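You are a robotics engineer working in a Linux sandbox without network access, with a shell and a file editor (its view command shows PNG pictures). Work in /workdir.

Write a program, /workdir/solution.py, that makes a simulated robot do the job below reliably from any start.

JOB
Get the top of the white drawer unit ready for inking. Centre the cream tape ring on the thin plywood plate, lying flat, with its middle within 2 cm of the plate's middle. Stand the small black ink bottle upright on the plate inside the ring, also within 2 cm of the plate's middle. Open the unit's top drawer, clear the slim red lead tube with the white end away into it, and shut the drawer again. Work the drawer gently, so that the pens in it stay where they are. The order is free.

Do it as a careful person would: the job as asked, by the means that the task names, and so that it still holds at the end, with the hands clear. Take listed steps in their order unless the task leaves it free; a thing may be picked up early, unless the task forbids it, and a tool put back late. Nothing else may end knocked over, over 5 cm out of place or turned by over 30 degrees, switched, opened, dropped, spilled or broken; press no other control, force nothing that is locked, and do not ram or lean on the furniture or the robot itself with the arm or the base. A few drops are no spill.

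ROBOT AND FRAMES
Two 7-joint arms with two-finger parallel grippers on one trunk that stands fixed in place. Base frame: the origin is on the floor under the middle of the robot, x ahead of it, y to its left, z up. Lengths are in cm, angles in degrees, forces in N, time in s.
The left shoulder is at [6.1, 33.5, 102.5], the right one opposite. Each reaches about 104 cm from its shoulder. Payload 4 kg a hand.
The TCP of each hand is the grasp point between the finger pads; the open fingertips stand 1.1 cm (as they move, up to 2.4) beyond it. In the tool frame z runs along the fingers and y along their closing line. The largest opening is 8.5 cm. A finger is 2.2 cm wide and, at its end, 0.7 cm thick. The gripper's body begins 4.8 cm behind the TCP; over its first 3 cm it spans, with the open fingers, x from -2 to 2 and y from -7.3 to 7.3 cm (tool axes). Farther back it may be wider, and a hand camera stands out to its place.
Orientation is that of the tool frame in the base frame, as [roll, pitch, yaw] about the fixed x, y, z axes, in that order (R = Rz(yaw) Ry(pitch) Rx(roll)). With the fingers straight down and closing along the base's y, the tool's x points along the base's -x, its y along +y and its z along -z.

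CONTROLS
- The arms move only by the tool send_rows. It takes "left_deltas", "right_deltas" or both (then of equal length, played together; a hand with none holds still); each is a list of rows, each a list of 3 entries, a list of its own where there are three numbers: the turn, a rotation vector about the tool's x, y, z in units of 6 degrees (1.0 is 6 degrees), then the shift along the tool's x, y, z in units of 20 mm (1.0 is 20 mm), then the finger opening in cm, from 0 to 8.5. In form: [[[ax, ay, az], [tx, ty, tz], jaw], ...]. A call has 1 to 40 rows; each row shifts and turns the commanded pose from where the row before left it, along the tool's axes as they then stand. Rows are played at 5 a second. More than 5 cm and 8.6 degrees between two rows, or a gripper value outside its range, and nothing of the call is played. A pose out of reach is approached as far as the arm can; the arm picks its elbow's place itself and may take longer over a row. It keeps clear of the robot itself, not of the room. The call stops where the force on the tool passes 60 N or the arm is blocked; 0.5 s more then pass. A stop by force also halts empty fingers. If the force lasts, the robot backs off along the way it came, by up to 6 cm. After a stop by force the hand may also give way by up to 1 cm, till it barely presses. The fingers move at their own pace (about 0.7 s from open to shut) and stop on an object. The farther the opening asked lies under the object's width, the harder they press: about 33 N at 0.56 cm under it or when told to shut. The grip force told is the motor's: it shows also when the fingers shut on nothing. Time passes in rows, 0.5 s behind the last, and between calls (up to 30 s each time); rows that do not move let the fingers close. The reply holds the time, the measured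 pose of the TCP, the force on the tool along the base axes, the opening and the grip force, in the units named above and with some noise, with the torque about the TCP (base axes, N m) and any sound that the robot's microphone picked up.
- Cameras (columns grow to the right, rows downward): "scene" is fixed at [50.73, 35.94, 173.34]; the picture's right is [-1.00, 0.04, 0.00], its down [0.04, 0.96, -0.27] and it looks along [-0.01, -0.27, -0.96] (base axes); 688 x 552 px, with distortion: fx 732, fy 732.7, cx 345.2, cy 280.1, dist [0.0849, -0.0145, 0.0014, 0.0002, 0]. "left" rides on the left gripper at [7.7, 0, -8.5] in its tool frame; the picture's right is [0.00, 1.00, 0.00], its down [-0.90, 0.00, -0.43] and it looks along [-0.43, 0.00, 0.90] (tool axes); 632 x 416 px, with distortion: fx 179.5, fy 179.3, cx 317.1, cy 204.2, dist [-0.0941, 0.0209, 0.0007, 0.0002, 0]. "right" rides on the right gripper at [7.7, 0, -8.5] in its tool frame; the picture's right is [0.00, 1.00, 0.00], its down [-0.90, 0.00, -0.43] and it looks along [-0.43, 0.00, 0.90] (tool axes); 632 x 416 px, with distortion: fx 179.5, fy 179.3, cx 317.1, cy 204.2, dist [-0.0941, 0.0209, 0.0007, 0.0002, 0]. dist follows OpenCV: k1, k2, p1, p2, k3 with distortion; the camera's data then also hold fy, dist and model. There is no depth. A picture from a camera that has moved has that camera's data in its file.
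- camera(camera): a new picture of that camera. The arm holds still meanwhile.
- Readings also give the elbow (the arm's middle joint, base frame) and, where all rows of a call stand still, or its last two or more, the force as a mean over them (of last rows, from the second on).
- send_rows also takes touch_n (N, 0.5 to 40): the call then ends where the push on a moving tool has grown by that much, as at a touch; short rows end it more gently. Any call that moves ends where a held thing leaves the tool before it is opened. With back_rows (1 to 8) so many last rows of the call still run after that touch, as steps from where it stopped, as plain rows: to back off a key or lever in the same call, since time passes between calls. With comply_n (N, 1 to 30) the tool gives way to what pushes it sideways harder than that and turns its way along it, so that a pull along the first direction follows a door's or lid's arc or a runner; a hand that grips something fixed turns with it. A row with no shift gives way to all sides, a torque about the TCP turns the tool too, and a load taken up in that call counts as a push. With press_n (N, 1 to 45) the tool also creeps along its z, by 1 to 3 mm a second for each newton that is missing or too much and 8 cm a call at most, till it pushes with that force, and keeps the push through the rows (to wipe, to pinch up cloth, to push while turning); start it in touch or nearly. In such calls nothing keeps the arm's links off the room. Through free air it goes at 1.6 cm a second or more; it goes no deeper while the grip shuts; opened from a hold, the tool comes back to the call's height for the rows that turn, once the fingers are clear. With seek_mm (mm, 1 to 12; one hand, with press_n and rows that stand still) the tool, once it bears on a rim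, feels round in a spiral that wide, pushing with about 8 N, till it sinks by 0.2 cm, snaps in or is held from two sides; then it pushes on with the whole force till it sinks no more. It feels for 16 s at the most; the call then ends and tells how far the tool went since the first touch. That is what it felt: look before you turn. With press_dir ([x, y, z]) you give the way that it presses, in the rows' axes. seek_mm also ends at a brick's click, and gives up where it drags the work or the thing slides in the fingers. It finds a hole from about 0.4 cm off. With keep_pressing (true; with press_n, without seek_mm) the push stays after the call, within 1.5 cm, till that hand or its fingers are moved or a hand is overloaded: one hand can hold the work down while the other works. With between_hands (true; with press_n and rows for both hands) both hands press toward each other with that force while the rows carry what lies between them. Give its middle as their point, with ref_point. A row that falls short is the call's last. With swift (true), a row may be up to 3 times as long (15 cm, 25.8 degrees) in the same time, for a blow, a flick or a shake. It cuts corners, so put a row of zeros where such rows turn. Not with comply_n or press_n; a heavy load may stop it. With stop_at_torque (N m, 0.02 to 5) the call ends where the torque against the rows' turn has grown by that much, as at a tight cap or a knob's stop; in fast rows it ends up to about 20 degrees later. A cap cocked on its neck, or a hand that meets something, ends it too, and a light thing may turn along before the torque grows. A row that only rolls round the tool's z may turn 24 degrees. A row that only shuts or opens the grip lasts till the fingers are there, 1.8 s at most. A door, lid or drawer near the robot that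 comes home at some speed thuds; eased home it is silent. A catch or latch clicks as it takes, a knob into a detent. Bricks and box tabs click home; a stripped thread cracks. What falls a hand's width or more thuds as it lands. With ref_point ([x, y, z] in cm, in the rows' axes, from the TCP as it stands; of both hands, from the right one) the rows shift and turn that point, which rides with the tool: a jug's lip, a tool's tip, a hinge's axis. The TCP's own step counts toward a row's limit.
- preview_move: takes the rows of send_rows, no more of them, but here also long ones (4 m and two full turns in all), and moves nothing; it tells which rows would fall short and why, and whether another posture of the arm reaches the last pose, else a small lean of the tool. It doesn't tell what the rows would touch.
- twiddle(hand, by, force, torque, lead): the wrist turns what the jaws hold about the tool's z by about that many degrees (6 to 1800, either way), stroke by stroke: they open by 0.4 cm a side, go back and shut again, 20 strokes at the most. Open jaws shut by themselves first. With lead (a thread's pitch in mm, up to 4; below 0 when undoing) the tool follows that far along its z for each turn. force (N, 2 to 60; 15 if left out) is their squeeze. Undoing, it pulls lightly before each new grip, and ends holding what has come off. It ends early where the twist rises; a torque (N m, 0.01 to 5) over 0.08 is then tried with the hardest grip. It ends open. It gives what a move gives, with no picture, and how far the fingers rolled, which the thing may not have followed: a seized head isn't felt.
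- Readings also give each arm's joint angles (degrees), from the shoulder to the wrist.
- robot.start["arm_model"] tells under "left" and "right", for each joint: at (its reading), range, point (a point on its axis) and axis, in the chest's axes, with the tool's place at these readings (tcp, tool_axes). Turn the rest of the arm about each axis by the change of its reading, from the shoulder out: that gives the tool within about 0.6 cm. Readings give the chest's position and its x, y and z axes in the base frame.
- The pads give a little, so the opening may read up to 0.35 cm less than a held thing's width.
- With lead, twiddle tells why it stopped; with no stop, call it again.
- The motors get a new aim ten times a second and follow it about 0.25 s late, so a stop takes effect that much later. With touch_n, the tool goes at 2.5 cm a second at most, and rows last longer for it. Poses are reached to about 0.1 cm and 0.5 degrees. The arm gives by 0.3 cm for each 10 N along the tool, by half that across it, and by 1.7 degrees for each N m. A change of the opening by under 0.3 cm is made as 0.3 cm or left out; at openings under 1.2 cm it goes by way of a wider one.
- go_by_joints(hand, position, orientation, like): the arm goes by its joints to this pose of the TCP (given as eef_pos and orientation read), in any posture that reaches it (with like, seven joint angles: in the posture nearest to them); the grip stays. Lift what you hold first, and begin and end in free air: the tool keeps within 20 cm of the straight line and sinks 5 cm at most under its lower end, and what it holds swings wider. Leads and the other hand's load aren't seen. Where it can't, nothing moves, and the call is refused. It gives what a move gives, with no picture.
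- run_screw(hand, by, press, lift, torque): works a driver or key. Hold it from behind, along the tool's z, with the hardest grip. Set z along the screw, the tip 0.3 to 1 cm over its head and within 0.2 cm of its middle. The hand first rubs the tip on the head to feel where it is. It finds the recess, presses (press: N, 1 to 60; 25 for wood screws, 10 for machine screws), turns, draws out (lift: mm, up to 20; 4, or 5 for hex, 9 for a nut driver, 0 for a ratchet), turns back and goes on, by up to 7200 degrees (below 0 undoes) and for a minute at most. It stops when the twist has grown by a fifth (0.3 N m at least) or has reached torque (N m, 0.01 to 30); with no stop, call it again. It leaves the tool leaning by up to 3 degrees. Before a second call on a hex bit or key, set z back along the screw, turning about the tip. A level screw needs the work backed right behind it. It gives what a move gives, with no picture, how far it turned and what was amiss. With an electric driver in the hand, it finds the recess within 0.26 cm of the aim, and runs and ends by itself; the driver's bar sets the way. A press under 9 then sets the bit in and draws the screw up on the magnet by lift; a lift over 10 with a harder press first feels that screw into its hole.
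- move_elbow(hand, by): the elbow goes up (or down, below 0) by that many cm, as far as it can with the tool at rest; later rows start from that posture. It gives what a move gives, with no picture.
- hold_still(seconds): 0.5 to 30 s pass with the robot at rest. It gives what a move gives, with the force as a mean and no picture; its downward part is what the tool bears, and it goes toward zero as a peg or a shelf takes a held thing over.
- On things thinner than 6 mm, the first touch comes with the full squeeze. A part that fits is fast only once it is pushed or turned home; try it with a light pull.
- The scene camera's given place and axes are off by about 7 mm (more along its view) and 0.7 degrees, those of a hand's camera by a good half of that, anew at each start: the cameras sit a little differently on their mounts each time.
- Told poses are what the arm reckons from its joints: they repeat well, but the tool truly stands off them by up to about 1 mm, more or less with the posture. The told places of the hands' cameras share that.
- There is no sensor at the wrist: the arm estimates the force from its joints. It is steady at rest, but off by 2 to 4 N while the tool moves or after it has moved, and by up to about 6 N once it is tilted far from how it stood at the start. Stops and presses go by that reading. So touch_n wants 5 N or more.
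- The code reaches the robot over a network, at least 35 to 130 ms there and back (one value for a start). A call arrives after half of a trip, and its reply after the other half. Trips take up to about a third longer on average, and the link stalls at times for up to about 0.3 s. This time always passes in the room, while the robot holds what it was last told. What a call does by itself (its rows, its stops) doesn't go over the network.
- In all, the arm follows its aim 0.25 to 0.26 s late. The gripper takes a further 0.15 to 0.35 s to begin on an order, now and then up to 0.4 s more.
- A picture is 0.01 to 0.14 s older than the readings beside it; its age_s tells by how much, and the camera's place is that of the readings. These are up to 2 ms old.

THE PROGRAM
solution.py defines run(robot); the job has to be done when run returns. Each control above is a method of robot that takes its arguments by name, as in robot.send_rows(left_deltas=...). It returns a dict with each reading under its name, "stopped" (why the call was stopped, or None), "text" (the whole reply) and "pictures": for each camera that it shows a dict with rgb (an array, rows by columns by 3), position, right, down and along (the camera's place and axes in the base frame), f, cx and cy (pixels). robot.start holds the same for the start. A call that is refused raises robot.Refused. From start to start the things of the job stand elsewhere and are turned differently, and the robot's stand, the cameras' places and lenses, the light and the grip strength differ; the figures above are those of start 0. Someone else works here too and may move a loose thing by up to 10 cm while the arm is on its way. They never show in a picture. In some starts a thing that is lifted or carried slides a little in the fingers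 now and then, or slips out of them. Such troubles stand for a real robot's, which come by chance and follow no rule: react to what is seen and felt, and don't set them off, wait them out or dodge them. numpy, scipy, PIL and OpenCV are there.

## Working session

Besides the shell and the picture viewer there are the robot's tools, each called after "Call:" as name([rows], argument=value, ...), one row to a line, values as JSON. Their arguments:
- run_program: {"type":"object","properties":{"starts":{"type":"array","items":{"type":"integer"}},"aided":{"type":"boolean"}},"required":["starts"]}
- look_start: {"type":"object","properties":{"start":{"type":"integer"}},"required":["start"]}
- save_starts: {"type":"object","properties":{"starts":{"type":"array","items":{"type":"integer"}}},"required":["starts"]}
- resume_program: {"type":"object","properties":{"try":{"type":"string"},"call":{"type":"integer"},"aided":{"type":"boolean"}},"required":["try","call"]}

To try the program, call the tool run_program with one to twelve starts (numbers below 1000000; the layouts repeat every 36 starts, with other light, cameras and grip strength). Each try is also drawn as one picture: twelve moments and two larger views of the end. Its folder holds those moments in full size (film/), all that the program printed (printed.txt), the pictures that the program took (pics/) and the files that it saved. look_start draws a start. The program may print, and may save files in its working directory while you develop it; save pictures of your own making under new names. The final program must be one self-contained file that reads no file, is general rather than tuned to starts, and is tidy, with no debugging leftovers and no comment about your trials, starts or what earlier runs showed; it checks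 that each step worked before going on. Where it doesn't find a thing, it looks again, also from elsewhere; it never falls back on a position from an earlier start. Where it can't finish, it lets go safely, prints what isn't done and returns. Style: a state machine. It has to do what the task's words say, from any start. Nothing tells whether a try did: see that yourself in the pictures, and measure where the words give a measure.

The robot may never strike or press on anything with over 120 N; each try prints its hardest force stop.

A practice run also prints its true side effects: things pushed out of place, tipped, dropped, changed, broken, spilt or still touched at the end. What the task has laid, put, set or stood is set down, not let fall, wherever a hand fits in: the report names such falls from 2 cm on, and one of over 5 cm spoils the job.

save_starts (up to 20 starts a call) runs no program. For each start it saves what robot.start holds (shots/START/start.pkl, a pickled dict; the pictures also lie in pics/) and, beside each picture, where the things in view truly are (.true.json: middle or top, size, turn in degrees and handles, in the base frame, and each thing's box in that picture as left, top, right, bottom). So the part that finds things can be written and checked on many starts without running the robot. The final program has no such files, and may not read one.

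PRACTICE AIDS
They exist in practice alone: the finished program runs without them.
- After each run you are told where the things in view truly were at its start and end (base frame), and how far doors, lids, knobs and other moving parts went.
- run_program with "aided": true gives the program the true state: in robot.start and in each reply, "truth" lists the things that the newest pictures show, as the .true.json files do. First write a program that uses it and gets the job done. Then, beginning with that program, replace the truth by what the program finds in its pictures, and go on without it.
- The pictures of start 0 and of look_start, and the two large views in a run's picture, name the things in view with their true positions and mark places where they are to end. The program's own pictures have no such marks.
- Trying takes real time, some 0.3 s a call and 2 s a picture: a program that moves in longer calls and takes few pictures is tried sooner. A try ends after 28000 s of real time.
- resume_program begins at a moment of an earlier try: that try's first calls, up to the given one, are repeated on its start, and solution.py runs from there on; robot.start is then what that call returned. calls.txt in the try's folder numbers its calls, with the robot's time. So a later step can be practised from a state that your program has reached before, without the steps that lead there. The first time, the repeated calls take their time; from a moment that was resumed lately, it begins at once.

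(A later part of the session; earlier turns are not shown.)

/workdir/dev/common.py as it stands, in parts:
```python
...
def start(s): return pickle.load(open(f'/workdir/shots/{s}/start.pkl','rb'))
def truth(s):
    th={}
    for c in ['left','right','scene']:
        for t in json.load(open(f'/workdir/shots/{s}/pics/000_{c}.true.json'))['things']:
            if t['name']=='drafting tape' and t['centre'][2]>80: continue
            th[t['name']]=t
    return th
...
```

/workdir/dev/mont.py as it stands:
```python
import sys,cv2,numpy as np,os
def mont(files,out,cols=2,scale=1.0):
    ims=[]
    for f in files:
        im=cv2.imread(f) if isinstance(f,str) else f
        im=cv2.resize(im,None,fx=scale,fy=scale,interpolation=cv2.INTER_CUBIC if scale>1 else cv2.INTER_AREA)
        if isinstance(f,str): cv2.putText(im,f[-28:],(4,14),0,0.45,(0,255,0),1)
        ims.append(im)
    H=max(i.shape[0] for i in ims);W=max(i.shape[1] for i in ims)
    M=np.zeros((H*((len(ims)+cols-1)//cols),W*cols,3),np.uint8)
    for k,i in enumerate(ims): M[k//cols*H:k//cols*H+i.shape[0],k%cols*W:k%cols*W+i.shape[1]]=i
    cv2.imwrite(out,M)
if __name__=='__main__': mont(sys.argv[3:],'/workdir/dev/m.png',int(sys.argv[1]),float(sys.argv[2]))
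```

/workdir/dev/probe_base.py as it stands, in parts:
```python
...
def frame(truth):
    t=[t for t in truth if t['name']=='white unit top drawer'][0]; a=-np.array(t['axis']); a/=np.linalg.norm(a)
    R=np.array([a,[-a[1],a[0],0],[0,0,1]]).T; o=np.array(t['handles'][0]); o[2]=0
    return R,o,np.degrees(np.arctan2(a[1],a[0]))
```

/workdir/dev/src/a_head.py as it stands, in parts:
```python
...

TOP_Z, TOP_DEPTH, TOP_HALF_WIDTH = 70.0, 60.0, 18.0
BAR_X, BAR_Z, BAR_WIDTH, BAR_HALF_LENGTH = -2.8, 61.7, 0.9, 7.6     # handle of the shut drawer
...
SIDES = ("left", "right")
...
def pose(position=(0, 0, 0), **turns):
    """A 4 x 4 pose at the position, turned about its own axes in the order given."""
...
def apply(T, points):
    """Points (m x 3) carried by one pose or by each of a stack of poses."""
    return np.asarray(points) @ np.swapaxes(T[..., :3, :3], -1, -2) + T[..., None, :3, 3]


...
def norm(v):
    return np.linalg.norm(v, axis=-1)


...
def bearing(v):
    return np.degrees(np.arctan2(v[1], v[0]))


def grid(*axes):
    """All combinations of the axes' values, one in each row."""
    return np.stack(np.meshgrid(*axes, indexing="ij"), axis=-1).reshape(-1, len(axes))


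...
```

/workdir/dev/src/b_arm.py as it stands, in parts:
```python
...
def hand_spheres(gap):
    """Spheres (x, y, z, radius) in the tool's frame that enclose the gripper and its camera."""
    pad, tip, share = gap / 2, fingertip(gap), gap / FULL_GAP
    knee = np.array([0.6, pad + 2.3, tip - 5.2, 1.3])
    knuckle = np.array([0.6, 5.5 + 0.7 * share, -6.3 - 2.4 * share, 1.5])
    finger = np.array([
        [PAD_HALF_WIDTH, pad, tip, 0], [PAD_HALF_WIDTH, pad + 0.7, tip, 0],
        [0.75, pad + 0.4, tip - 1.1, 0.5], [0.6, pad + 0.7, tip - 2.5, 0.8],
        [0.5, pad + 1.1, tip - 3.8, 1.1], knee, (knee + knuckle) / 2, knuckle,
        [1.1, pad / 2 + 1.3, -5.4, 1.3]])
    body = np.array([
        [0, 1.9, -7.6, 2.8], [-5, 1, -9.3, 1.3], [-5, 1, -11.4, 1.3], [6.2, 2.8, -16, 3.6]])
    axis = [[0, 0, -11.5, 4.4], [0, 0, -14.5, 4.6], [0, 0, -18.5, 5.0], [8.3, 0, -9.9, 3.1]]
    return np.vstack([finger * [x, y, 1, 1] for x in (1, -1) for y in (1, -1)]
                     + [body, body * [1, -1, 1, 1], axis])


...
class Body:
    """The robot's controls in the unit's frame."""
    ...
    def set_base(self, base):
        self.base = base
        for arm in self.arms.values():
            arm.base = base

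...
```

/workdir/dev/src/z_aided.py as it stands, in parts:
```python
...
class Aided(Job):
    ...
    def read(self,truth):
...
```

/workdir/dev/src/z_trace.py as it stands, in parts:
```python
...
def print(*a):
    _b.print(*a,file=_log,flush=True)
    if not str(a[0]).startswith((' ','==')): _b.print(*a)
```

```bash
cd /workdir/dev; cat > t.py <<'E'
import pickle,glob,numpy as np,cv2
from mont import mont
ims=[]
for s,n in ((13,12),(16,16),(27,13),(31,10),(13,15),(27,22),(16,7),(2,7)):
    L=pickle.load(open(f'../runs/008_start{s}/look_{n:02d}.pkl','rb'))
    im=L['pic']['rgb'][110:370,170:470,::-1].copy(); cv2.putText(im,f'{s}/{n}',(3,12),0,.45,(0,255,0)); ims.append(im)
mont(ims,'m.png',4,1.6)
E
python3 t.py
```

```text
(no output)
```

View /workdir/dev/m.png

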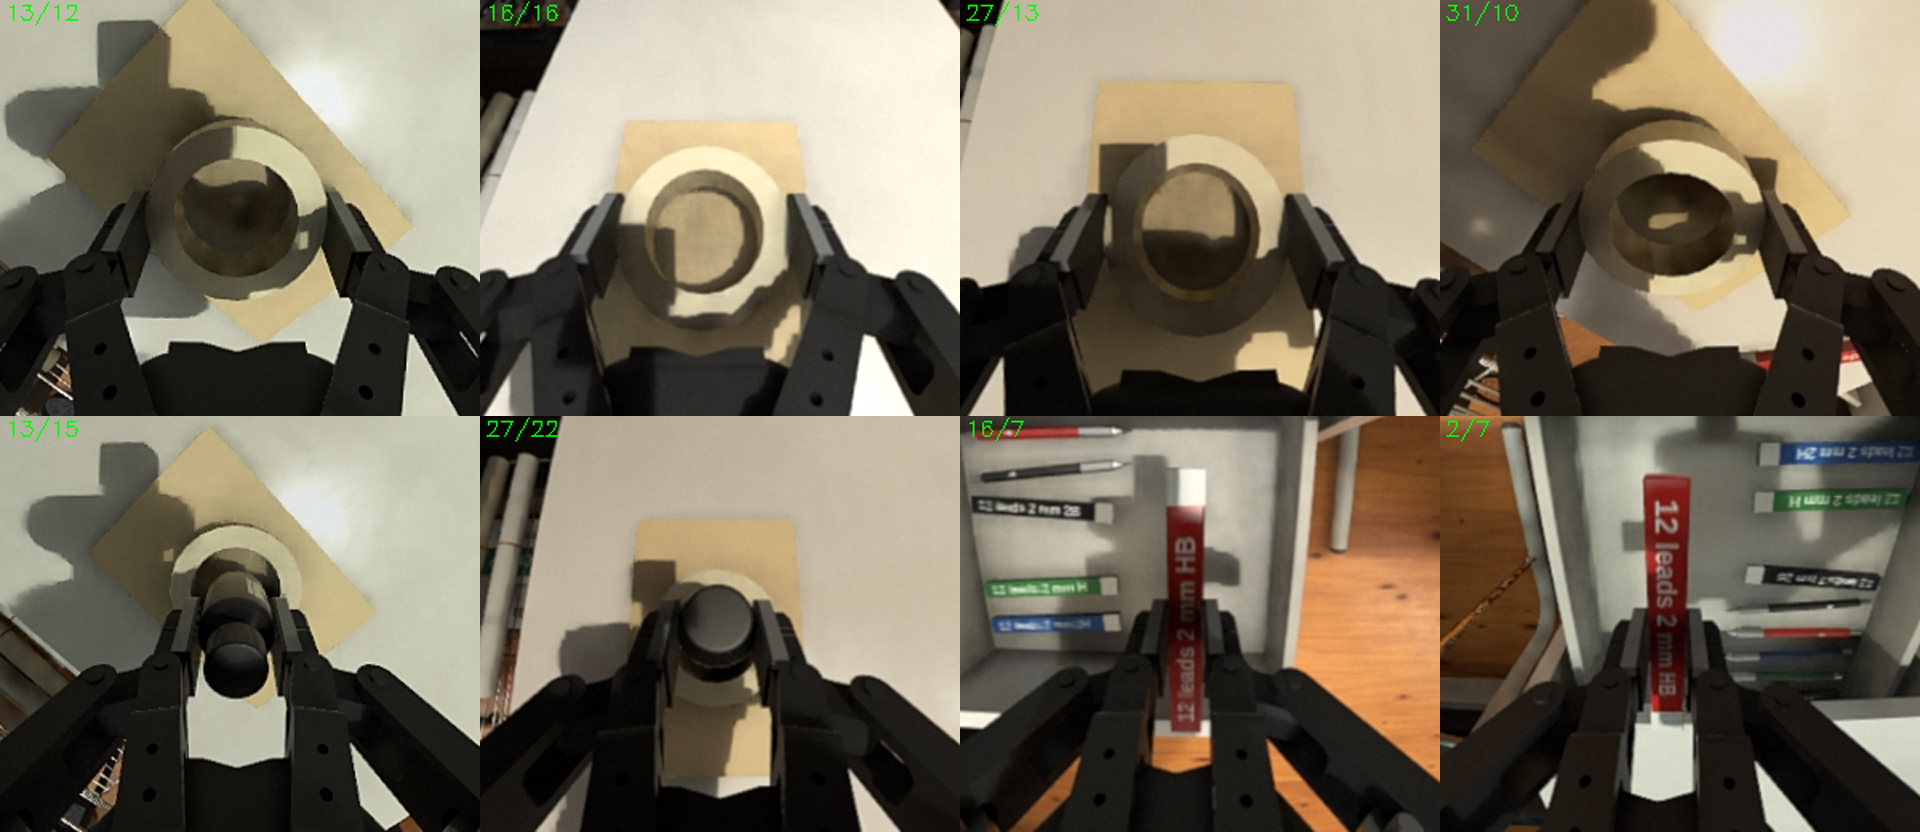

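```bash
cd /workdir/dev; cat > src/c_vision.py <<'E'
# -------------------------------------------------------------------------------- pictures

class View:
    """One picture, its camera's pose and the parts of it that the robot itself hides."""

    def __init__(self, camera, picture, body):
        self.camera = camera
        self.rgb = picture["rgb"].astype(np.float32)
        self.size = np.array(self.rgb.shape[1::-1])
        self.focal, self.middle = np.array([picture["f"], picture["fy"]]), np.array([picture["cx"], picture["cy"]])
        self.dist = np.array(picture["dist"], float)
        self.told = pose(picture["position"])
        self.told[:3, :3] = np.transpose([picture["right"], picture["down"], picture["along"]])
        self.pose = body.base @ self.told
        self.free = self.free_pixels(body)

    @property
    def eye(self):
        return self.pose[:3, 3]

    def rays(self, pixels):
        """Unit rays in the camera's axes."""
        flat = cv2.undistortPointsIter(((pixels - self.middle) / self.focal)[:, None], np.eye(3), self.dist,
                                       None, None, (cv2.TERM_CRITERIA_COUNT, 30, 0))[:, 0]
        rays = np.c_[flat, np.ones(len(flat))]
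        return rays / norm(rays)[:, None]

    def pixels(self, points):
        """Where the points show; those far outside the field get a place off the picture."""
        x, y, z = np.moveaxis(((points - self.eye) @ self.pose[:3, :3]).astype(np.float32), -1, 0)
        in_field = np.hypot(x, y) < z * 1.2 * norm(self.size / self.focal) / 2
        x, y = (np.where(in_field, value / np.maximum(z, 0.1), 0) for value in (x, y))
        (k1, k2, p1, p2, k3), r2 = self.dist.tolist(), x * x + y * y
        gain = 1 + r2 * (k1 + r2 * (k2 + r2 * k3))
        bent = np.stack([x * gain + 2 * p1 * x * y + p2 * (r2 + 2 * x * x),
                         y * gain + 2 * p2 * x * y + p1 * (r2 + 2 * y * y)], axis=-1)
        return np.where(in_field[..., None], bent * self.focal + self.middle, -99)

    def free_pixels(self, body):
        columns, rows = np.arange(2.0, self.size[0], 4), np.arange(2.0, self.size[1], 4)
        rays = self.rays(grid(rows, columns)[:, ::-1]) @ self.pose[:3, :3].T
        centres, radii = (np.concatenate(parts) for parts in zip(*map(body.spheres, SIDES)))
        radii = radii + (1.0 if self.camera == "scene" else 0.3)
        lines = centres - self.eye
        outside = norm(lines) > radii + 1.5
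        lines, radii = lines[outside], radii[outside]
        hidden = (rays @ lines.T > np.sqrt(norm(lines) ** 2 - radii ** 2)).any(axis=1)
        hidden = hidden.reshape(len(rows), len(columns)).astype(np.uint8)
        hidden = cv2.dilate(hidden, np.ones((3, 3), np.uint8))
        return cv2.resize(hidden, tuple(self.size.tolist()), interpolation=cv2.INTER_NEAREST) == 0

    def layer(self, values):
        """Values for each pixel, blanked where the robot is in the way."""
        values = np.array(values, np.float32)
        values[~self.free] = np.nan
        return values


def sample(layer, pixels):
    """The layer's values at the pixels; NaN where nothing is known."""
    count = pixels[..., 0].size
    places = np.resize(pixels.astype(np.float32), (count // 4096 + 1, 4096, 2))
    values = cv2.remap(layer, places, None, cv2.INTER_LINEAR, borderValue=(np.nan,) * 4)
    return values.reshape(-1, *layer.shape[2:])[:count].reshape(pixels.shape[:-1] + layer.shape[2:])


# Where a thing is: its middle, its turn, the height it rests on, and how far off it was seen.
Thing = namedtuple("Thing", "xy yaw base distance lying", defaults=[False])


E
cat > vt.py <<'E'
"""vision test helpers"""
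import os; os.environ['OPENBLAS_NUM_THREADS']='1'
import pickle,glob,types,time,sys,json
import common
from mont import mont
exec(compile(''.join(open('/workdir/dev/src/'+f).read() for f in('a_head.py','b_arm.py','c_vision.py')),'sol','exec'))
cv2.setNumThreads(1)
def truebase(s):
    t=common.truth(s%36)['white unit top drawer']; a=-np.array(t['axis']); a/=norm(a)
    o=np.array(t['handles'][0])+a*(t['now']-BAR_X); o[2]=0
    return np.linalg.inv(pose(o,z=bearing(a)))
def body_of(s):
    return Body(types.SimpleNamespace(start=common.start(s)))
def runs(pat='00[78]'): return sorted(glob.glob(f'/workdir/runs/{pat}_start*'))
def sno(d): return int(d.split('start')[-1])
def looks(d): return [pickle.load(open(f,'rb')) for f in sorted(glob.glob(d+'/look*.pkl'))]
def ortho(v,layer,z=70,xs=(-8,63),ys=(-22,22),step=0.2):
    X,Y=np.arange(xs[1],xs[0],-step),np.arange(ys[1],ys[0],-step)
    return sample(layer,v.pixels(grid(X,Y,[z]))).reshape(len(X),len(Y),-1)
def u8(a): return np.nan_to_num(a,nan=128).clip(0,255).astype(np.uint8)
E
cat > t.py <<'E'
from vt import *
ims=[]
for s,ns in((13,(1,2,3,6,11,12,13,14,15)),(31,(1,5,6))):
    b=body_of(s); b.set_base(truebase(s)); LL=looks(f'../runs/008_start{s}')
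    for n in ns:
        L=LL[n-1]; b.reading=L['reading']; v=View(L['side'],L['pic'],b)
        im=v.rgb.copy(); im[~v.free]=im[~v.free]*0.7+[0,60,0]; ims.append(u8(im)[...,::-1])
mont(ims,'m.png',3,0.9)
E
python3 t.py
```

```text
(no output)
```

View /workdir/dev/m.png

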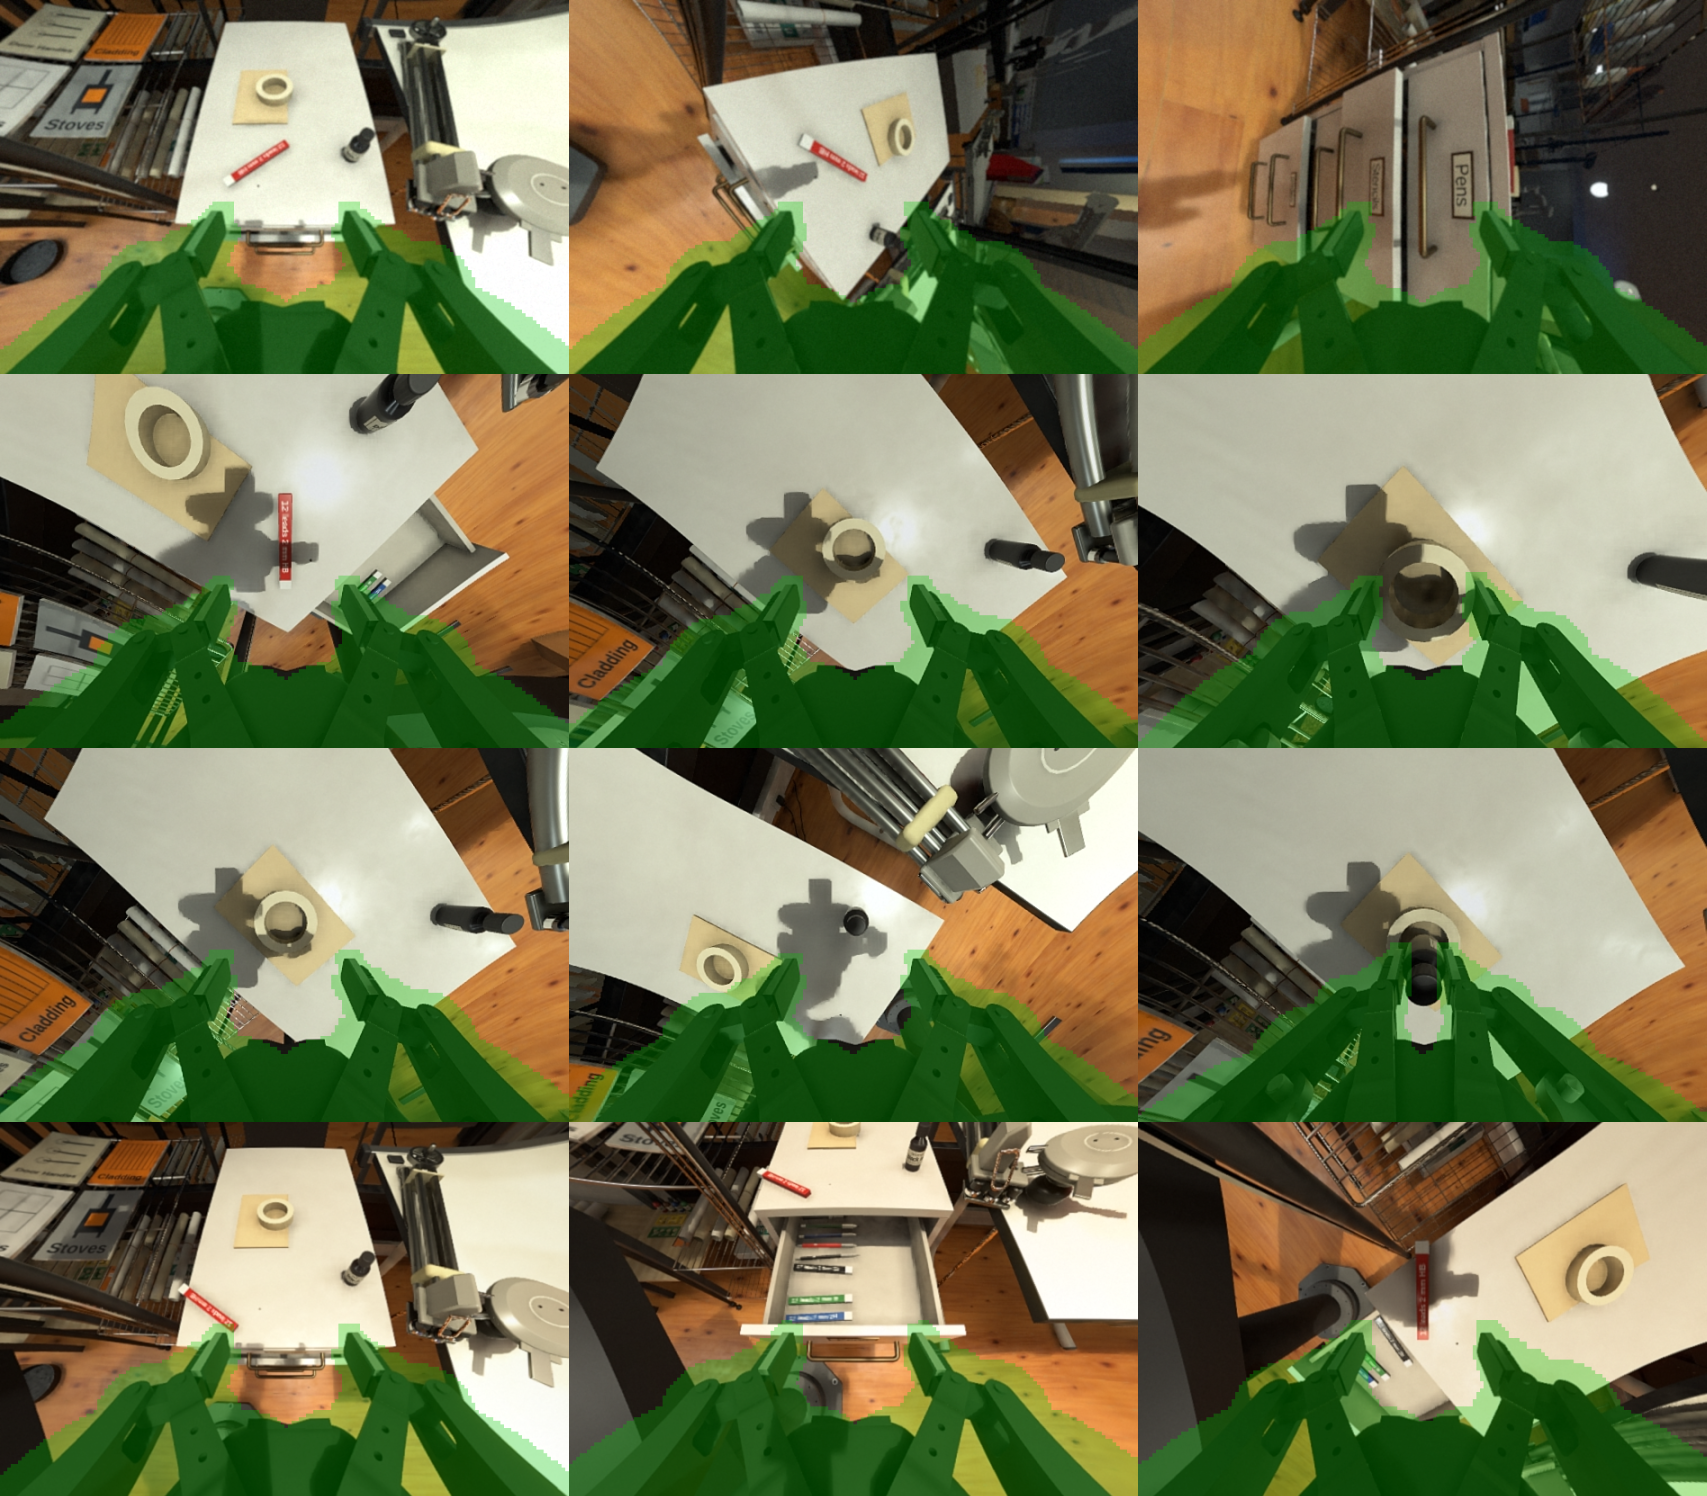

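```bash
cd /workdir/dev; sed -i 's/    axis = \[\[0, 0, -11.5, 4.4\]/    axis = [[0, 0, -7.4, 2.8], [0, 0, -11.5, 4.4]/' src/b_arm.py; cat > t.py <<'E'
from vt import *
ims=[]
for s,ns in((13,(1,2,5,6,11,14,17)),(17,(1,2,5,6,8,11)),(1,(1,2,5))):
    b=body_of(s); b.set_base(truebase(s)); LL=looks(f'../runs/008_start{s}')
    for n in ns:
        L=LL[n-1]; b.reading=L['reading']; v=View(L['side'],L['pic'],b)
        im=u8(ortho(v,v.layer(v.rgb),xs=(-10,63),ys=(-22,22),step=0.1))[...,::-1].copy()
        for x in(0,60): im[630-x*10,::6]=(0,255,0)
        for y in(-18,18): im[::6,220-y*10]=(0,255,0)
        cv2.putText(im,f'{s}/{n} {v.eye.round()}',(3,22),0,.7,(0,255,0),2); ims.append(im)
mont(ims,'m.png',8,0.56)
E
python3 t.py
```

```text
(no output)
```

View /workdir/dev/m.png

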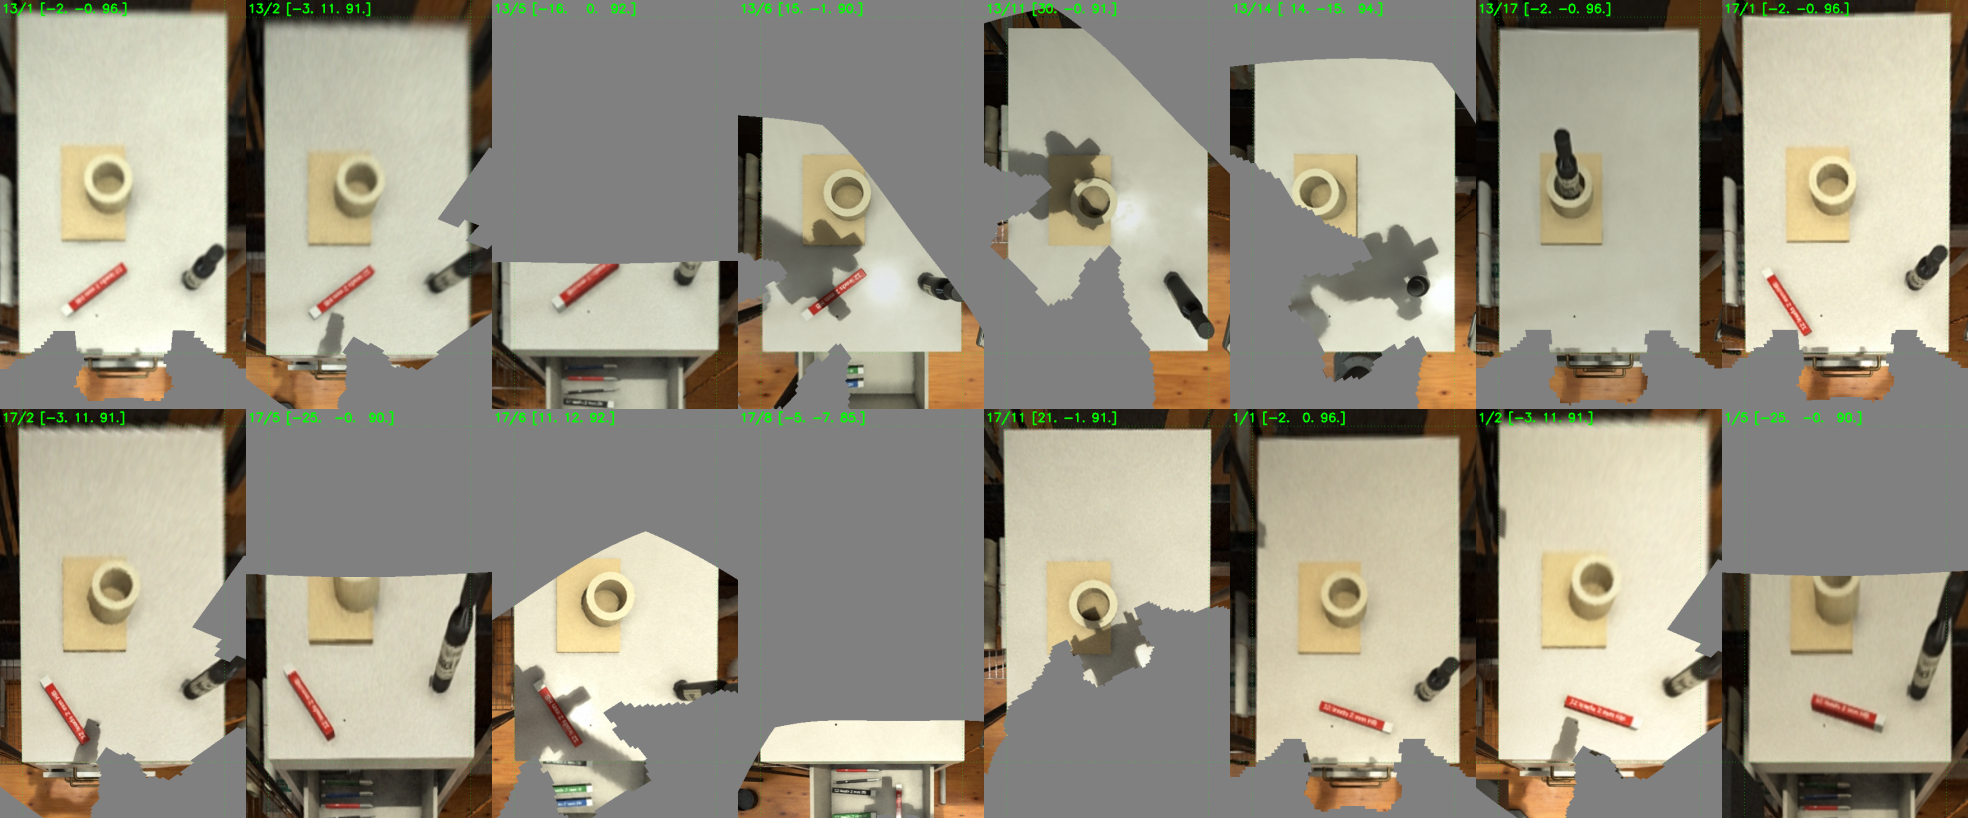

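```bash
cd /workdir/dev; python3 - <<'E'
s=open('src/c_vision.py').read()
s=s.replace("""        self.free = self.free_pixels(body)
""","""        logs = np.log(self.rgb + 8)
        logs[self.hidden_pixels(body)] = np.nan
        self.logs, self.white = logs, logs.min(axis=2)
""").replace("def free_pixels","def hidden_pixels").replace("interpolation=cv2.INTER_NEAREST) == 0","interpolation=cv2.INTER_NEAREST) > 0")
a=s.index("    def layer("); b=s.index("def sample(")
s=s[:a].rstrip()+"\n\n\n"+s[b:]
a=s.index("# Where a thing is")
s=s[:a]+'''# ------------------------------------------------------------------------ finding the unit

CORNERS = np.array([[0, TOP_HALF_WIDTH, TOP_Z], [0, -TOP_HALF_WIDTH, TOP_Z],
                    [TOP_DEPTH, -TOP_HALF_WIDTH, TOP_Z], [TOP_DEPTH, TOP_HALF_WIDTH, TOP_Z]])
EDGES = np.roll(CORNERS, -1, axis=0) - CORNERS      # front, right, back, left


def search_top(views):
    """The best match for a white rectangle of the top's size whose front faces the robot.

    The views are still in the robot's frame. Gives the score and the unit's pose.
    """
    xs, ys = np.arange(15.0, 170), np.arange(-110.0, 110)
    depth, width = int(TOP_DEPTH), int(2 * TOP_HALF_WIDTH)
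    best = 0.0, np.eye(4)
    for yaw in range(-120, 121, 3):
        points, score = apply(pose(z=yaw), grid(xs, ys, [TOP_Z])), 0
        for view in views:
            white = sample(view.white, view.pixels(points)).reshape(len(xs), len(ys))
            lit = np.nan_to_num(np.clip((white - np.nanpercentile(view.white[::8, ::8], 92) + 0.8) / 0.4, -1, 1))
            steps = [np.nan_to_num(np.clip(np.gradient(white, axis=axis) * 3, -1, 1)) for axis in (0, 1)]
            ends, flanks, face = (cv2.boxFilter(values, -1, size, anchor=(0, 0), normalize=False) for values, size in (
                (steps[0], (width, 1)), (steps[1], (1, depth)), (lit, (width, depth))))
            score = score + (2 * ends[:-depth, :-width] - ends[depth:, :-width] + flanks[:-depth, :-width]
                             - flanks[:-depth, width:] + face[:-depth, :-width] / 40)
        row, column = np.unravel_index(score.argmax(), score.shape)
        if score.max() > best[0]:
            best = score.max(), pose(z=yaw) @ pose((xs[row], ys[column] + TOP_HALF_WIDTH, 0))
    return best


def edge_points(view, reach):
    """Where the top's outline shows within reach pixels of its place: edge numbers and rays."""
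    edge, share = grid(range(4), np.linspace(0.03, 0.97, 28)).T
    edge = edge.astype(int)
    points = CORNERS[edge] + share[:, None] * EDGES[edge]
    along = EDGES[edge] / norm(EDGES[edge])[:, None]
    pixels = view.pixels(points)
    outward = (view.pixels(points + 0.2 * along) - pixels) @ [[0, 1], [-1, 0]]
    outward /= np.maximum(norm(outward), 1e-6)[:, None]
    offsets = np.arange(-reach - 2, reach + 3.1, 0.5)
    profiles = sample(view.white, pixels[:, None] + offsets[:, None] * outward[:, None])
    drops = 1 - np.exp(profiles[:, 4:] - profiles[:, :-4])
    first = np.argmax(drops > 0.13, axis=1)
    # Seen from straight above, the front edge merges with the drawer below it.
    slope = view.eye[0] / (view.eye[2] - TOP_Z)
    usable = ((edge > 0) | (abs(slope - 0.1) > 0.35)) & (first > 0) & (first < len(offsets) - 12)
    found = []
    for i in np.flatnonzero(usable):
        span = slice(first[i] - 1, first[i] + 8)
        fall = np.maximum(-np.diff(np.exp(profiles[i, span])), 0) ** 2
        if np.isfinite(profiles[i, :span.stop]).all():
            found.append([edge[i], *pixels[i] + outward[i] * (offsets[span][:-1] + 0.25) @ fall / fall.sum()])
    found = np.array(found).reshape(-1, 3)
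    return found[:, 0].astype(int), view.rays(found[:, 1:]) if len(found) else found


class Calibration:
    """Fits the unit's pose and each camera's mounting error to all outlines seen so far."""

    CAMERAS = ("scene",) + SIDES
    SPREAD = np.concatenate([[5, 5, 5]] + [np.repeat(spread, 3) for spread in ((0.6, 0.6), (0.3, 0.3), (0.3, 0.3))])

    def __init__(self, unit):
        self.rough = unit
        self.values = np.zeros(len(self.SPREAD))
        self.outlines = []

    def base(self, values):
        """The robot's frame in the unit's frame."""
        return np.linalg.inv(self.rough @ pose((*values[:2], 0), z=values[2]))

    def mount(self, values, camera):
        shift, turn = values[3:].reshape(3, 2, 3)[self.CAMERAS.index(camera)]
        T = pose(shift)
        T[:3, :3] = cv2.Rodrigues(np.radians(turn))[0]
        return T

    def place(self, view):
        view.pose = self.base(self.values) @ view.told @ self.mount(self.values, view.camera)

    def misfits(self, values):
        """How far each outline point lies off its edge, in about pixels, and the priors."""
        base, mounts = self.base(values), {camera: self.mount(values, camera) for camera in self.CAMERAS}
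        parts = []
        for camera, told, edge, rays in self.outlines:
            T = base @ told @ mounts[camera]
            normals = np.cross(CORNERS - T[:3, 3], EDGES)
            normals = normals / norm(normals)[:, None] @ T[:3, :3]
            parts.append((rays * normals[edge]).sum(axis=1) * (500 if camera == "scene" else 180))
        return np.concatenate(parts)

    def learn(self, views):
        """Add the views' outlines, sought ever more narrowly; gives how many points fit."""
        known = self.outlines
        for reach, slack in ((16, 2.0), (8, 1.0), (4, 0.5)):
            for view in views:
                self.place(view)
            new = [(view.camera, view.told, *edge_points(view, reach)) for view in views]
            self.outlines = known + new

            def costs(values):
                misfits = self.misfits(values)
                return np.r_[np.sign(misfits) * np.sqrt(np.log1p((misfits / slack) ** 2)), values / self.SPREAD]

            self.values = least_squares(costs, self.values, xtol=1e-3, ftol=1e-4).x
        for view in views:
            self.place(view)
        count = sum(len(edge) for _, _, edge, _ in new)
        return np.sum(np.abs(self.misfits(self.values)[::-1][:count]) < 1)


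'''+s[a:]
open('src/c_vision.py','w').write(s)
s=open('src/a_head.py').read()
s=s.replace("70.0, 60.0, 18.0","70.0, 58.0, 18.0")
open('src/a_head.py','w').write(s)
E
cat > tu.py <<'E'
from vt import *
def one(s):
    b=body_of(s); t=time.process_time()
    views=[View(c,p,b) for c,p in b.reading['pictures'].items()]
    sc,U=search_top(views); t1=time.process_time()-t
    cal=Calibration(U); n=cal.learn(views); B=truebase(s)
    e0=B@U; e1=B@np.linalg.inv(cal.base(cal.values))
    return f'{s} score {sc:.0f} rough {e0[:2,3].round(1)} {bearing(e0[:,0]):.1f} fine {e1[:2,3].round(2)} {bearing(e1[:,0]):.2f} n {n}/{[len(o[2]) for o in cal.outlines]} t {t1:.1f} {time.process_time()-t:.1f}'
if __name__=='__main__':
    from multiprocessing import Pool
    for r in Pool(2).imap(one,[int(x) for x in sys.argv[1:]] or range(36)): print(r)
E
python3 tu.py
```

```text
multiprocessing.pool.RemoteTraceback: 
"""
Traceback (most recent call last):
  File "/workdir/dev/tu.py", line 6, in one
    cal=Calibration(U); n=cal.learn(views); B=truebase(s)
                          ~~~~~~~~~^^^^^^^
  File "sol", line 696, in learn
  File "sol", line 650, in edge_points
ValueError: operands could not be broadcast together with shapes (2,) (8,) 
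"""

The above exception was the direct cause of the following exception:

Traceback (most recent call last):
  File "/workdir/dev/tu.py", line 11, in <module>
    for r in Pool(2).imap(one,[int(x) for x in sys.argv[1:]] or range(36)): print(r)
             ~~~~~~~~~~~~^^^^^^^^^^^^^^^^^^^^^^^^^^^^^^^^^^^^^^^^^^^^^^^^^
ValueError: operands could not be broadcast together with shapes (2,) (8,) 
```

```bash
cd /workdir/dev; python3 - <<'E'
s=open('src/c_vision.py').read()
s=s.replace("""span = slice(first[i] - 1, first[i] + 8)""","span = slice(first[i] + 1, first[i] + 11)")
s=s.replace("""            found.append([edge[i], *pixels[i] + outward[i] * (offsets[span][:-1] + 0.25) @ fall / fall.sum()])""","""            found.append([edge[i], *pixels[i] + outward[i] * np.average(offsets[span][1:] - 0.25, weights=fall + 1e-9)])""")
open('src/c_vision.py','w').write(s)
E
python3 tu.py
```

```text
0 score 353 rough [ 0.1 -0. ] -0.0 fine [-0.65 -0.09] -0.10 n 124/[41, 72, 14] t 0.7 0.8
1 score 492 rough [ 0.1 -0. ] 0.0 fine [ 0.24 -0.47] 0.01 n 159/[25, 50, 84] t 0.7 0.8
2 score 409 rough [ 0.1 -0. ] -0.0 fine [-0.25 -0.49] -0.24 n 128/[41, 67, 20] t 0.7 0.8
3 score 365 rough [-0.9  0. ] -0.0 fine [-0.52  0.09] 0.32 n 125/[33, 68, 25] t 0.7 0.8
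4 score 437 rough [0.1 1. ] -0.0 fine [-0.58  0.01] -0.01 n 142/[50, 67, 25] t 0.7 0.8
5 score 465 rough [0.1 0. ] 0.0 fine [-0.22 -0.25] -0.36 n 164/[71, 43, 50] t 0.8 0.8
6 score 399 rough [ 0.1 -1. ] -0.0 fine [-0.14 -0.24] 0.07 n 194/[74, 62, 62] t 0.7 0.8
7 score 539 rough [0.1 0. ] -0.0 fine [-0.16 -0.09] 0.33 n 160/[40, 70, 50] t 0.7 0.8
8 score 415 rough [ 0.1 -0. ] -0.0 fine [-0.31  0.01] 0.16 n 141/[61, 64, 16] t 0.8 0.8
9 score 347 rough [-1.  1.] -0.0 fine [-0.46  0.45] 0.19 n 116/[42, 56, 20] t 0.8 0.9
10 score 444 rough [0.1 0. ] 0.0 fine [-0.34 -0.33] 0.18 n 220/[109, 54, 60] t 0.7 0.8
11 score 397 rough [-0.9 -1. ] -0.0 fine [-0.38 -0.05] 0.43 n 161/[66, 71, 25] t 0.7 0.8
12 score 468 rough [ 0.1 -0. ] -0.0 fine [-0.5   0.14] -0.07 n 164/[83, 60, 21] t 0.8 0.8
13 score 393 rough [-0.9  1. ] -0.0 fine [-0.55  0.05] -0.04 n 121/[42, 60, 19] t 0.8 0.9
14 score 435 rough [-0.9  0. ] -0.0 fine [-0.4  -0.22] -0.14 n 144/[30, 68, 46] t 0.7 0.8
15 score 440 rough [0.1 0. ] -0.0 fine [-0.46  0.11] 0.16 n 146/[64, 62, 21] t 0.7 0.8
16 score 375 rough [-0.9  1. ] -0.0 fine [-0.66 -0.2 ] -0.08 n 118/[43, 63, 14] t 0.7 0.7
17 score 366 rough [-0.7  0.9] -3.0 fine [-0.31  0.03] -0.03 n 152/[41, 60, 58] t 0.7 0.8
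18 score 439 rough [0.1 0. ] -0.0 fine [-0.16  0.18] -0.27 n 155/[59, 69, 29] t 0.7 0.8
19 score 365 rough [-0.9  0. ] -0.0 fine [-0.42  0.28] 0.12 n 118/[36, 66, 16] t 0.7 0.8
20 score 408 rough [0.1 1. ] -0.0 fine [-0.43 -0.04] 0.10 n 114/[38, 69, 8] t 0.7 0.7
21 score 492 rough [0.1 0. ] -0.0 fine [0.09 0.08] -0.04 n 177/[77, 68, 33] t 0.7 0.8
22 score 419 rough [0.1 1. ] -0.0 fine [-0.51  0.11] -0.19 n 169/[84, 58, 32] t 0.7 0.8
23 score 347 rough [0.1 0. ] -0.0 fine [ 0.1  -0.15] -0.26 n 126/[45, 70, 12] t 0.7 0.8
24 score 385 rough [-0.9  2. ] -0.0 fine [-0.39 -0.18] -0.20 n 150/[54, 69, 27] t 0.7 0.8
25 score 385 rough [-0.9 -0. ] -0.0 fine [-0.98 -0.05] 0.36 n 130/[46, 75, 10] t 0.7 0.8
26 score 390 rough [-0.9 -0. ] -0.0 fine [-0.01  0.12] 0.26 n 138/[48, 70, 21] t 0.7 0.7
27 score 412 rough [0.1 0. ] -0.0 fine [-0.6  -0.16] 0.05 n 143/[50, 71, 24] t 0.7 0.8
28 score 395 rough [0. 1.] -0.0 fine [-0.67  0.09] 0.23 n 134/[50, 70, 14] t 0.7 0.7
29 score 399 rough [-0.9  0. ] -0.0 fine [-0.8  -0.02] -0.03 n 134/[50, 64, 23] t 0.7 0.8
30 score 479 rough [-0.9  0. ] 0.0 fine [-0.22 -0.46] -0.04 n 182/[81, 58, 48] t 0.7 0.7
31 score 536 rough [-0.8  0. ] -0.0 fine [-0.3 -0.1] 0.05 n 161/[37, 69, 55] t 0.7 0.8
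32 score 403 rough [-0.9  0. ] -0.0 fine [-0.68  0.01] 0.26 n 132/[42, 68, 23] t 0.7 0.8
33 score 361 rough [0.1 0. ] -0.0 fine [-0.62 -0.18] 0.02 n 123/[37, 67, 20] t 0.7 0.8
34 score 414 rough [0.1 0. ] -0.0 fine [-0.32 -0.25] -0.07 n 130/[41, 69, 20] t 0.7 0.8
35 score 341 rough [-2.9 -1. ] -0.0 fine [-0.47 -0.3 ] -0.05 n 145/[41, 69, 36] t 0.7 0.8
```

```bash
cd /workdir/dev; cat > t.py <<'E'
from vt import *
import vt
def one(d):
    s=sno(d); b=body_of(s); B=truebase(s)
    views=[View(c,p,b) for c,p in b.reading['pictures'].items()]
    sc,U=search_top(views); cal=Calibration(U); cal.learn(views); tr=[]
    for L in looks(d):
        b.reading=L['reading']; b.set_base(cal.base(cal.values)); v=View(L['side'],L['pic'],b); cal.place(v)
        if v.eye[2]<80: continue
        cal.learn([v]); e=B@np.linalg.inv(cal.base(cal.values)); tr.append(f'{e[0,3]:.2f},{e[1,3]:.2f}')
    C0,E0=CORNERS.copy(),EDGES.copy()
    def f(p):
        vt.CORNERS[:]=[[p[0],p[3],p[4]],[p[0],p[1],p[4]],[p[2],p[1],p[4]],[p[2],p[3],p[4]]]; vt.EDGES[:]=np.roll(CORNERS,-1,0)-CORNERS
        val=np.r_[0,0,0,p[5:]]; m=cal.misfits(val)
        return np.r_[np.sign(m)*np.sqrt(np.log1p((m/.4)**2)),val/cal.SPREAD]
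    cal.rough=np.linalg.inv(B)
    r=least_squares(f,np.r_[0,-18,58,18,70,cal.values[3:]]); f(r.x); m=cal.misfits(np.r_[0,0,0,r.x[5:]]); vt.CORNERS[:]=C0; vt.EDGES[:]=E0
    return f'{s} {r.x[:5].round(2)} med {np.median(abs(m)):.2f} out {np.mean(abs(m)>1):.2f} L {r.x[11:17].round(2)} R {r.x[17:].round(2)} | '+' '.join(tr[:4]+tr[-1:])
from multiprocessing import Pool
np.set_printoptions(suppress=True,linewidth=200)
for r in Pool(2).imap(one,runs()): print(r)
E
python3 t.py
```

```text
0 [ -0.13 -17.97  58.05  18.    70.04] med 0.07 out 0.00 L [ 0.02  0.04 -0.13 -0.15 -0.04 -0.02] R [ 0.28  0.43 -0.18  0.13 -0.02 -0.14] | -0.12,-0.03 -0.10,-0.02 -0.07,-0.02 -0.10,0.02 -0.05,-0.00
3 [ -0.19 -18.03  58.01  17.95  70.12] med 0.07 out 0.01 L [0.08 0.34 0.17 0.16 0.08 0.16] R [ 0.09  0.12  0.12 -0.17 -0.14  0.35] | -0.10,-0.13 -0.13,-0.12 -0.09,-0.06 -0.10,-0.08 -0.14,-0.06
1 [ -0.22 -17.95  57.91  18.01  70.1 ] med 0.09 out 0.01 L [-0.09 -0.17 -1.13  0.31 -0.22 -0.11] R [-0.65  0.18  0.09  0.27 -0.22 -0.13] | 0.07,-0.25 -0.24,-0.06 -0.18,-0.07 -0.18,-0.06 -0.20,0.03
10 [ -0.31 -18.01  57.7   17.95  70.17] med 0.08 out 0.00 L [-0.03  0.28 -0.86  0.17 -0.1   0.14] R [ 0.71  0.09  0.13  0.37 -0.36  0.32] | -0.13,-0.06 -0.20,-0.06 -0.15,-0.02 -0.16,-0.03 -0.28,-0.04
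13 [ -0.08 -18.19  58.27  17.9   70.08] med 0.09 out 0.00 L [ 0.14  0.17 -0.35  0.14 -0.    0.01] R [ 0.24  0.09  0.42 -0.46  0.11  0.04] | -0.09,-0.23 -0.18,-0.20 -0.15,-0.19 -0.11,-0.13 -0.05,-0.11
14 [ -0.09 -17.88  58.22  18.27  70.26] med 0.10 out 0.01 L [ 0.36  0.05 -1.09  0.1   0.36 -0.36] R [ 0.29  0.29 -0.26  0.14 -0.1   0.23] | -0.04,-0.03 -0.06,-0.03 -0.06,0.06 -0.08,0.11 -0.01,0.16
16 [ -0.1  -18.03  58.16  18.    69.99] med 0.15 out 0.00 L [ 0.1   0.01 -0.25 -0.28 -0.05  0.06] R [ 0.39 -0.13 -0.16 -0.81  0.23 -0.12] | -0.10,-0.14 -0.07,-0.16 -0.14,-0.12 -0.13,-0.10 -0.09,0.04
17 [ -0.13 -18.06  57.93  17.87  70.14] med 0.08 out 0.02 L [-0.13  0.13 -0.17 -0.13 -0.23 -0.08] R [-0.06  0.06  0.06 -0.62 -0.17  0.16] | 0.02,-0.05 -0.01,-0.03 -0.02,-0.06 -0.06,-0.08 -0.09,-0.09
2 [ -0.1  -17.94  58.01  18.01  70.01] med 0.08 out 0.00 L [ 0.3  -0.24  0.25 -0.18  0.04 -0.4 ] R [ 0.28 -0.09 -0.24  0.41  0.08 -0.12] | -0.11,0.06 -0.13,0.07 -0.09,0.08 -0.10,0.04 -0.07,0.03
22 [ -0.22 -18.06  58.07  17.93  70.31] med 0.21 out 0.03 L [-0.12  0.03 -0.11  0.15  0.1  -0.04] R [-0.08  0.24  0.93  0.08  0.24  0.01] | 0.02,-0.08 0.02,-0.07 -0.08,-0.03 -0.08,-0.02 -0.09,-0.07
27 [ -0.08 -18.1   58.18  17.93  70.04] med 0.07 out 0.00 L [0.61 0.02 0.21 0.21 0.53 0.05] R [-0.01  0.09  0.74 -0.31  0.31 -0.16] | 0.00,-0.21 -0.04,-0.17 -0.08,-0.13 -0.08,-0.13 -0.04,-0.10
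29 [ -0.02 -17.94  58.31  18.09  70.04] med 0.09 out 0.01 L [ 0.32  0.51  0.31 -0.1   0.32  0.01] R [ 0.58  0.03 -0.14 -0.28 -0.04  0.04] | -0.03,0.01 -0.02,0.03 -0.02,0.04 -0.01,0.06 0.01,0.05
31 [ -0.09 -18.07  58.37  17.96  69.97] med 0.10 out 0.03 L [ 0.2   0.09  0.02 -0.24  0.07 -0.02] R [ 0.01 -0.1   0.6   0.12  0.14  0.04] | 0.21,-0.19 0.11,-0.13 -0.04,-0.05 -0.04,-0.05 -0.07,-0.03
4 [  0.01 -17.98  58.25  18.06  69.95] med 0.12 out 0.01 L [-0.11  0.24 -0.77  0.12  0.08 -0.23] R [ 0.19 -0.08  0.42 -0.28  0.12  0.27] | -0.11,-0.05 -0.08,-0.06 -0.16,-0.02 -0.12,0.04 0.01,0.01
```

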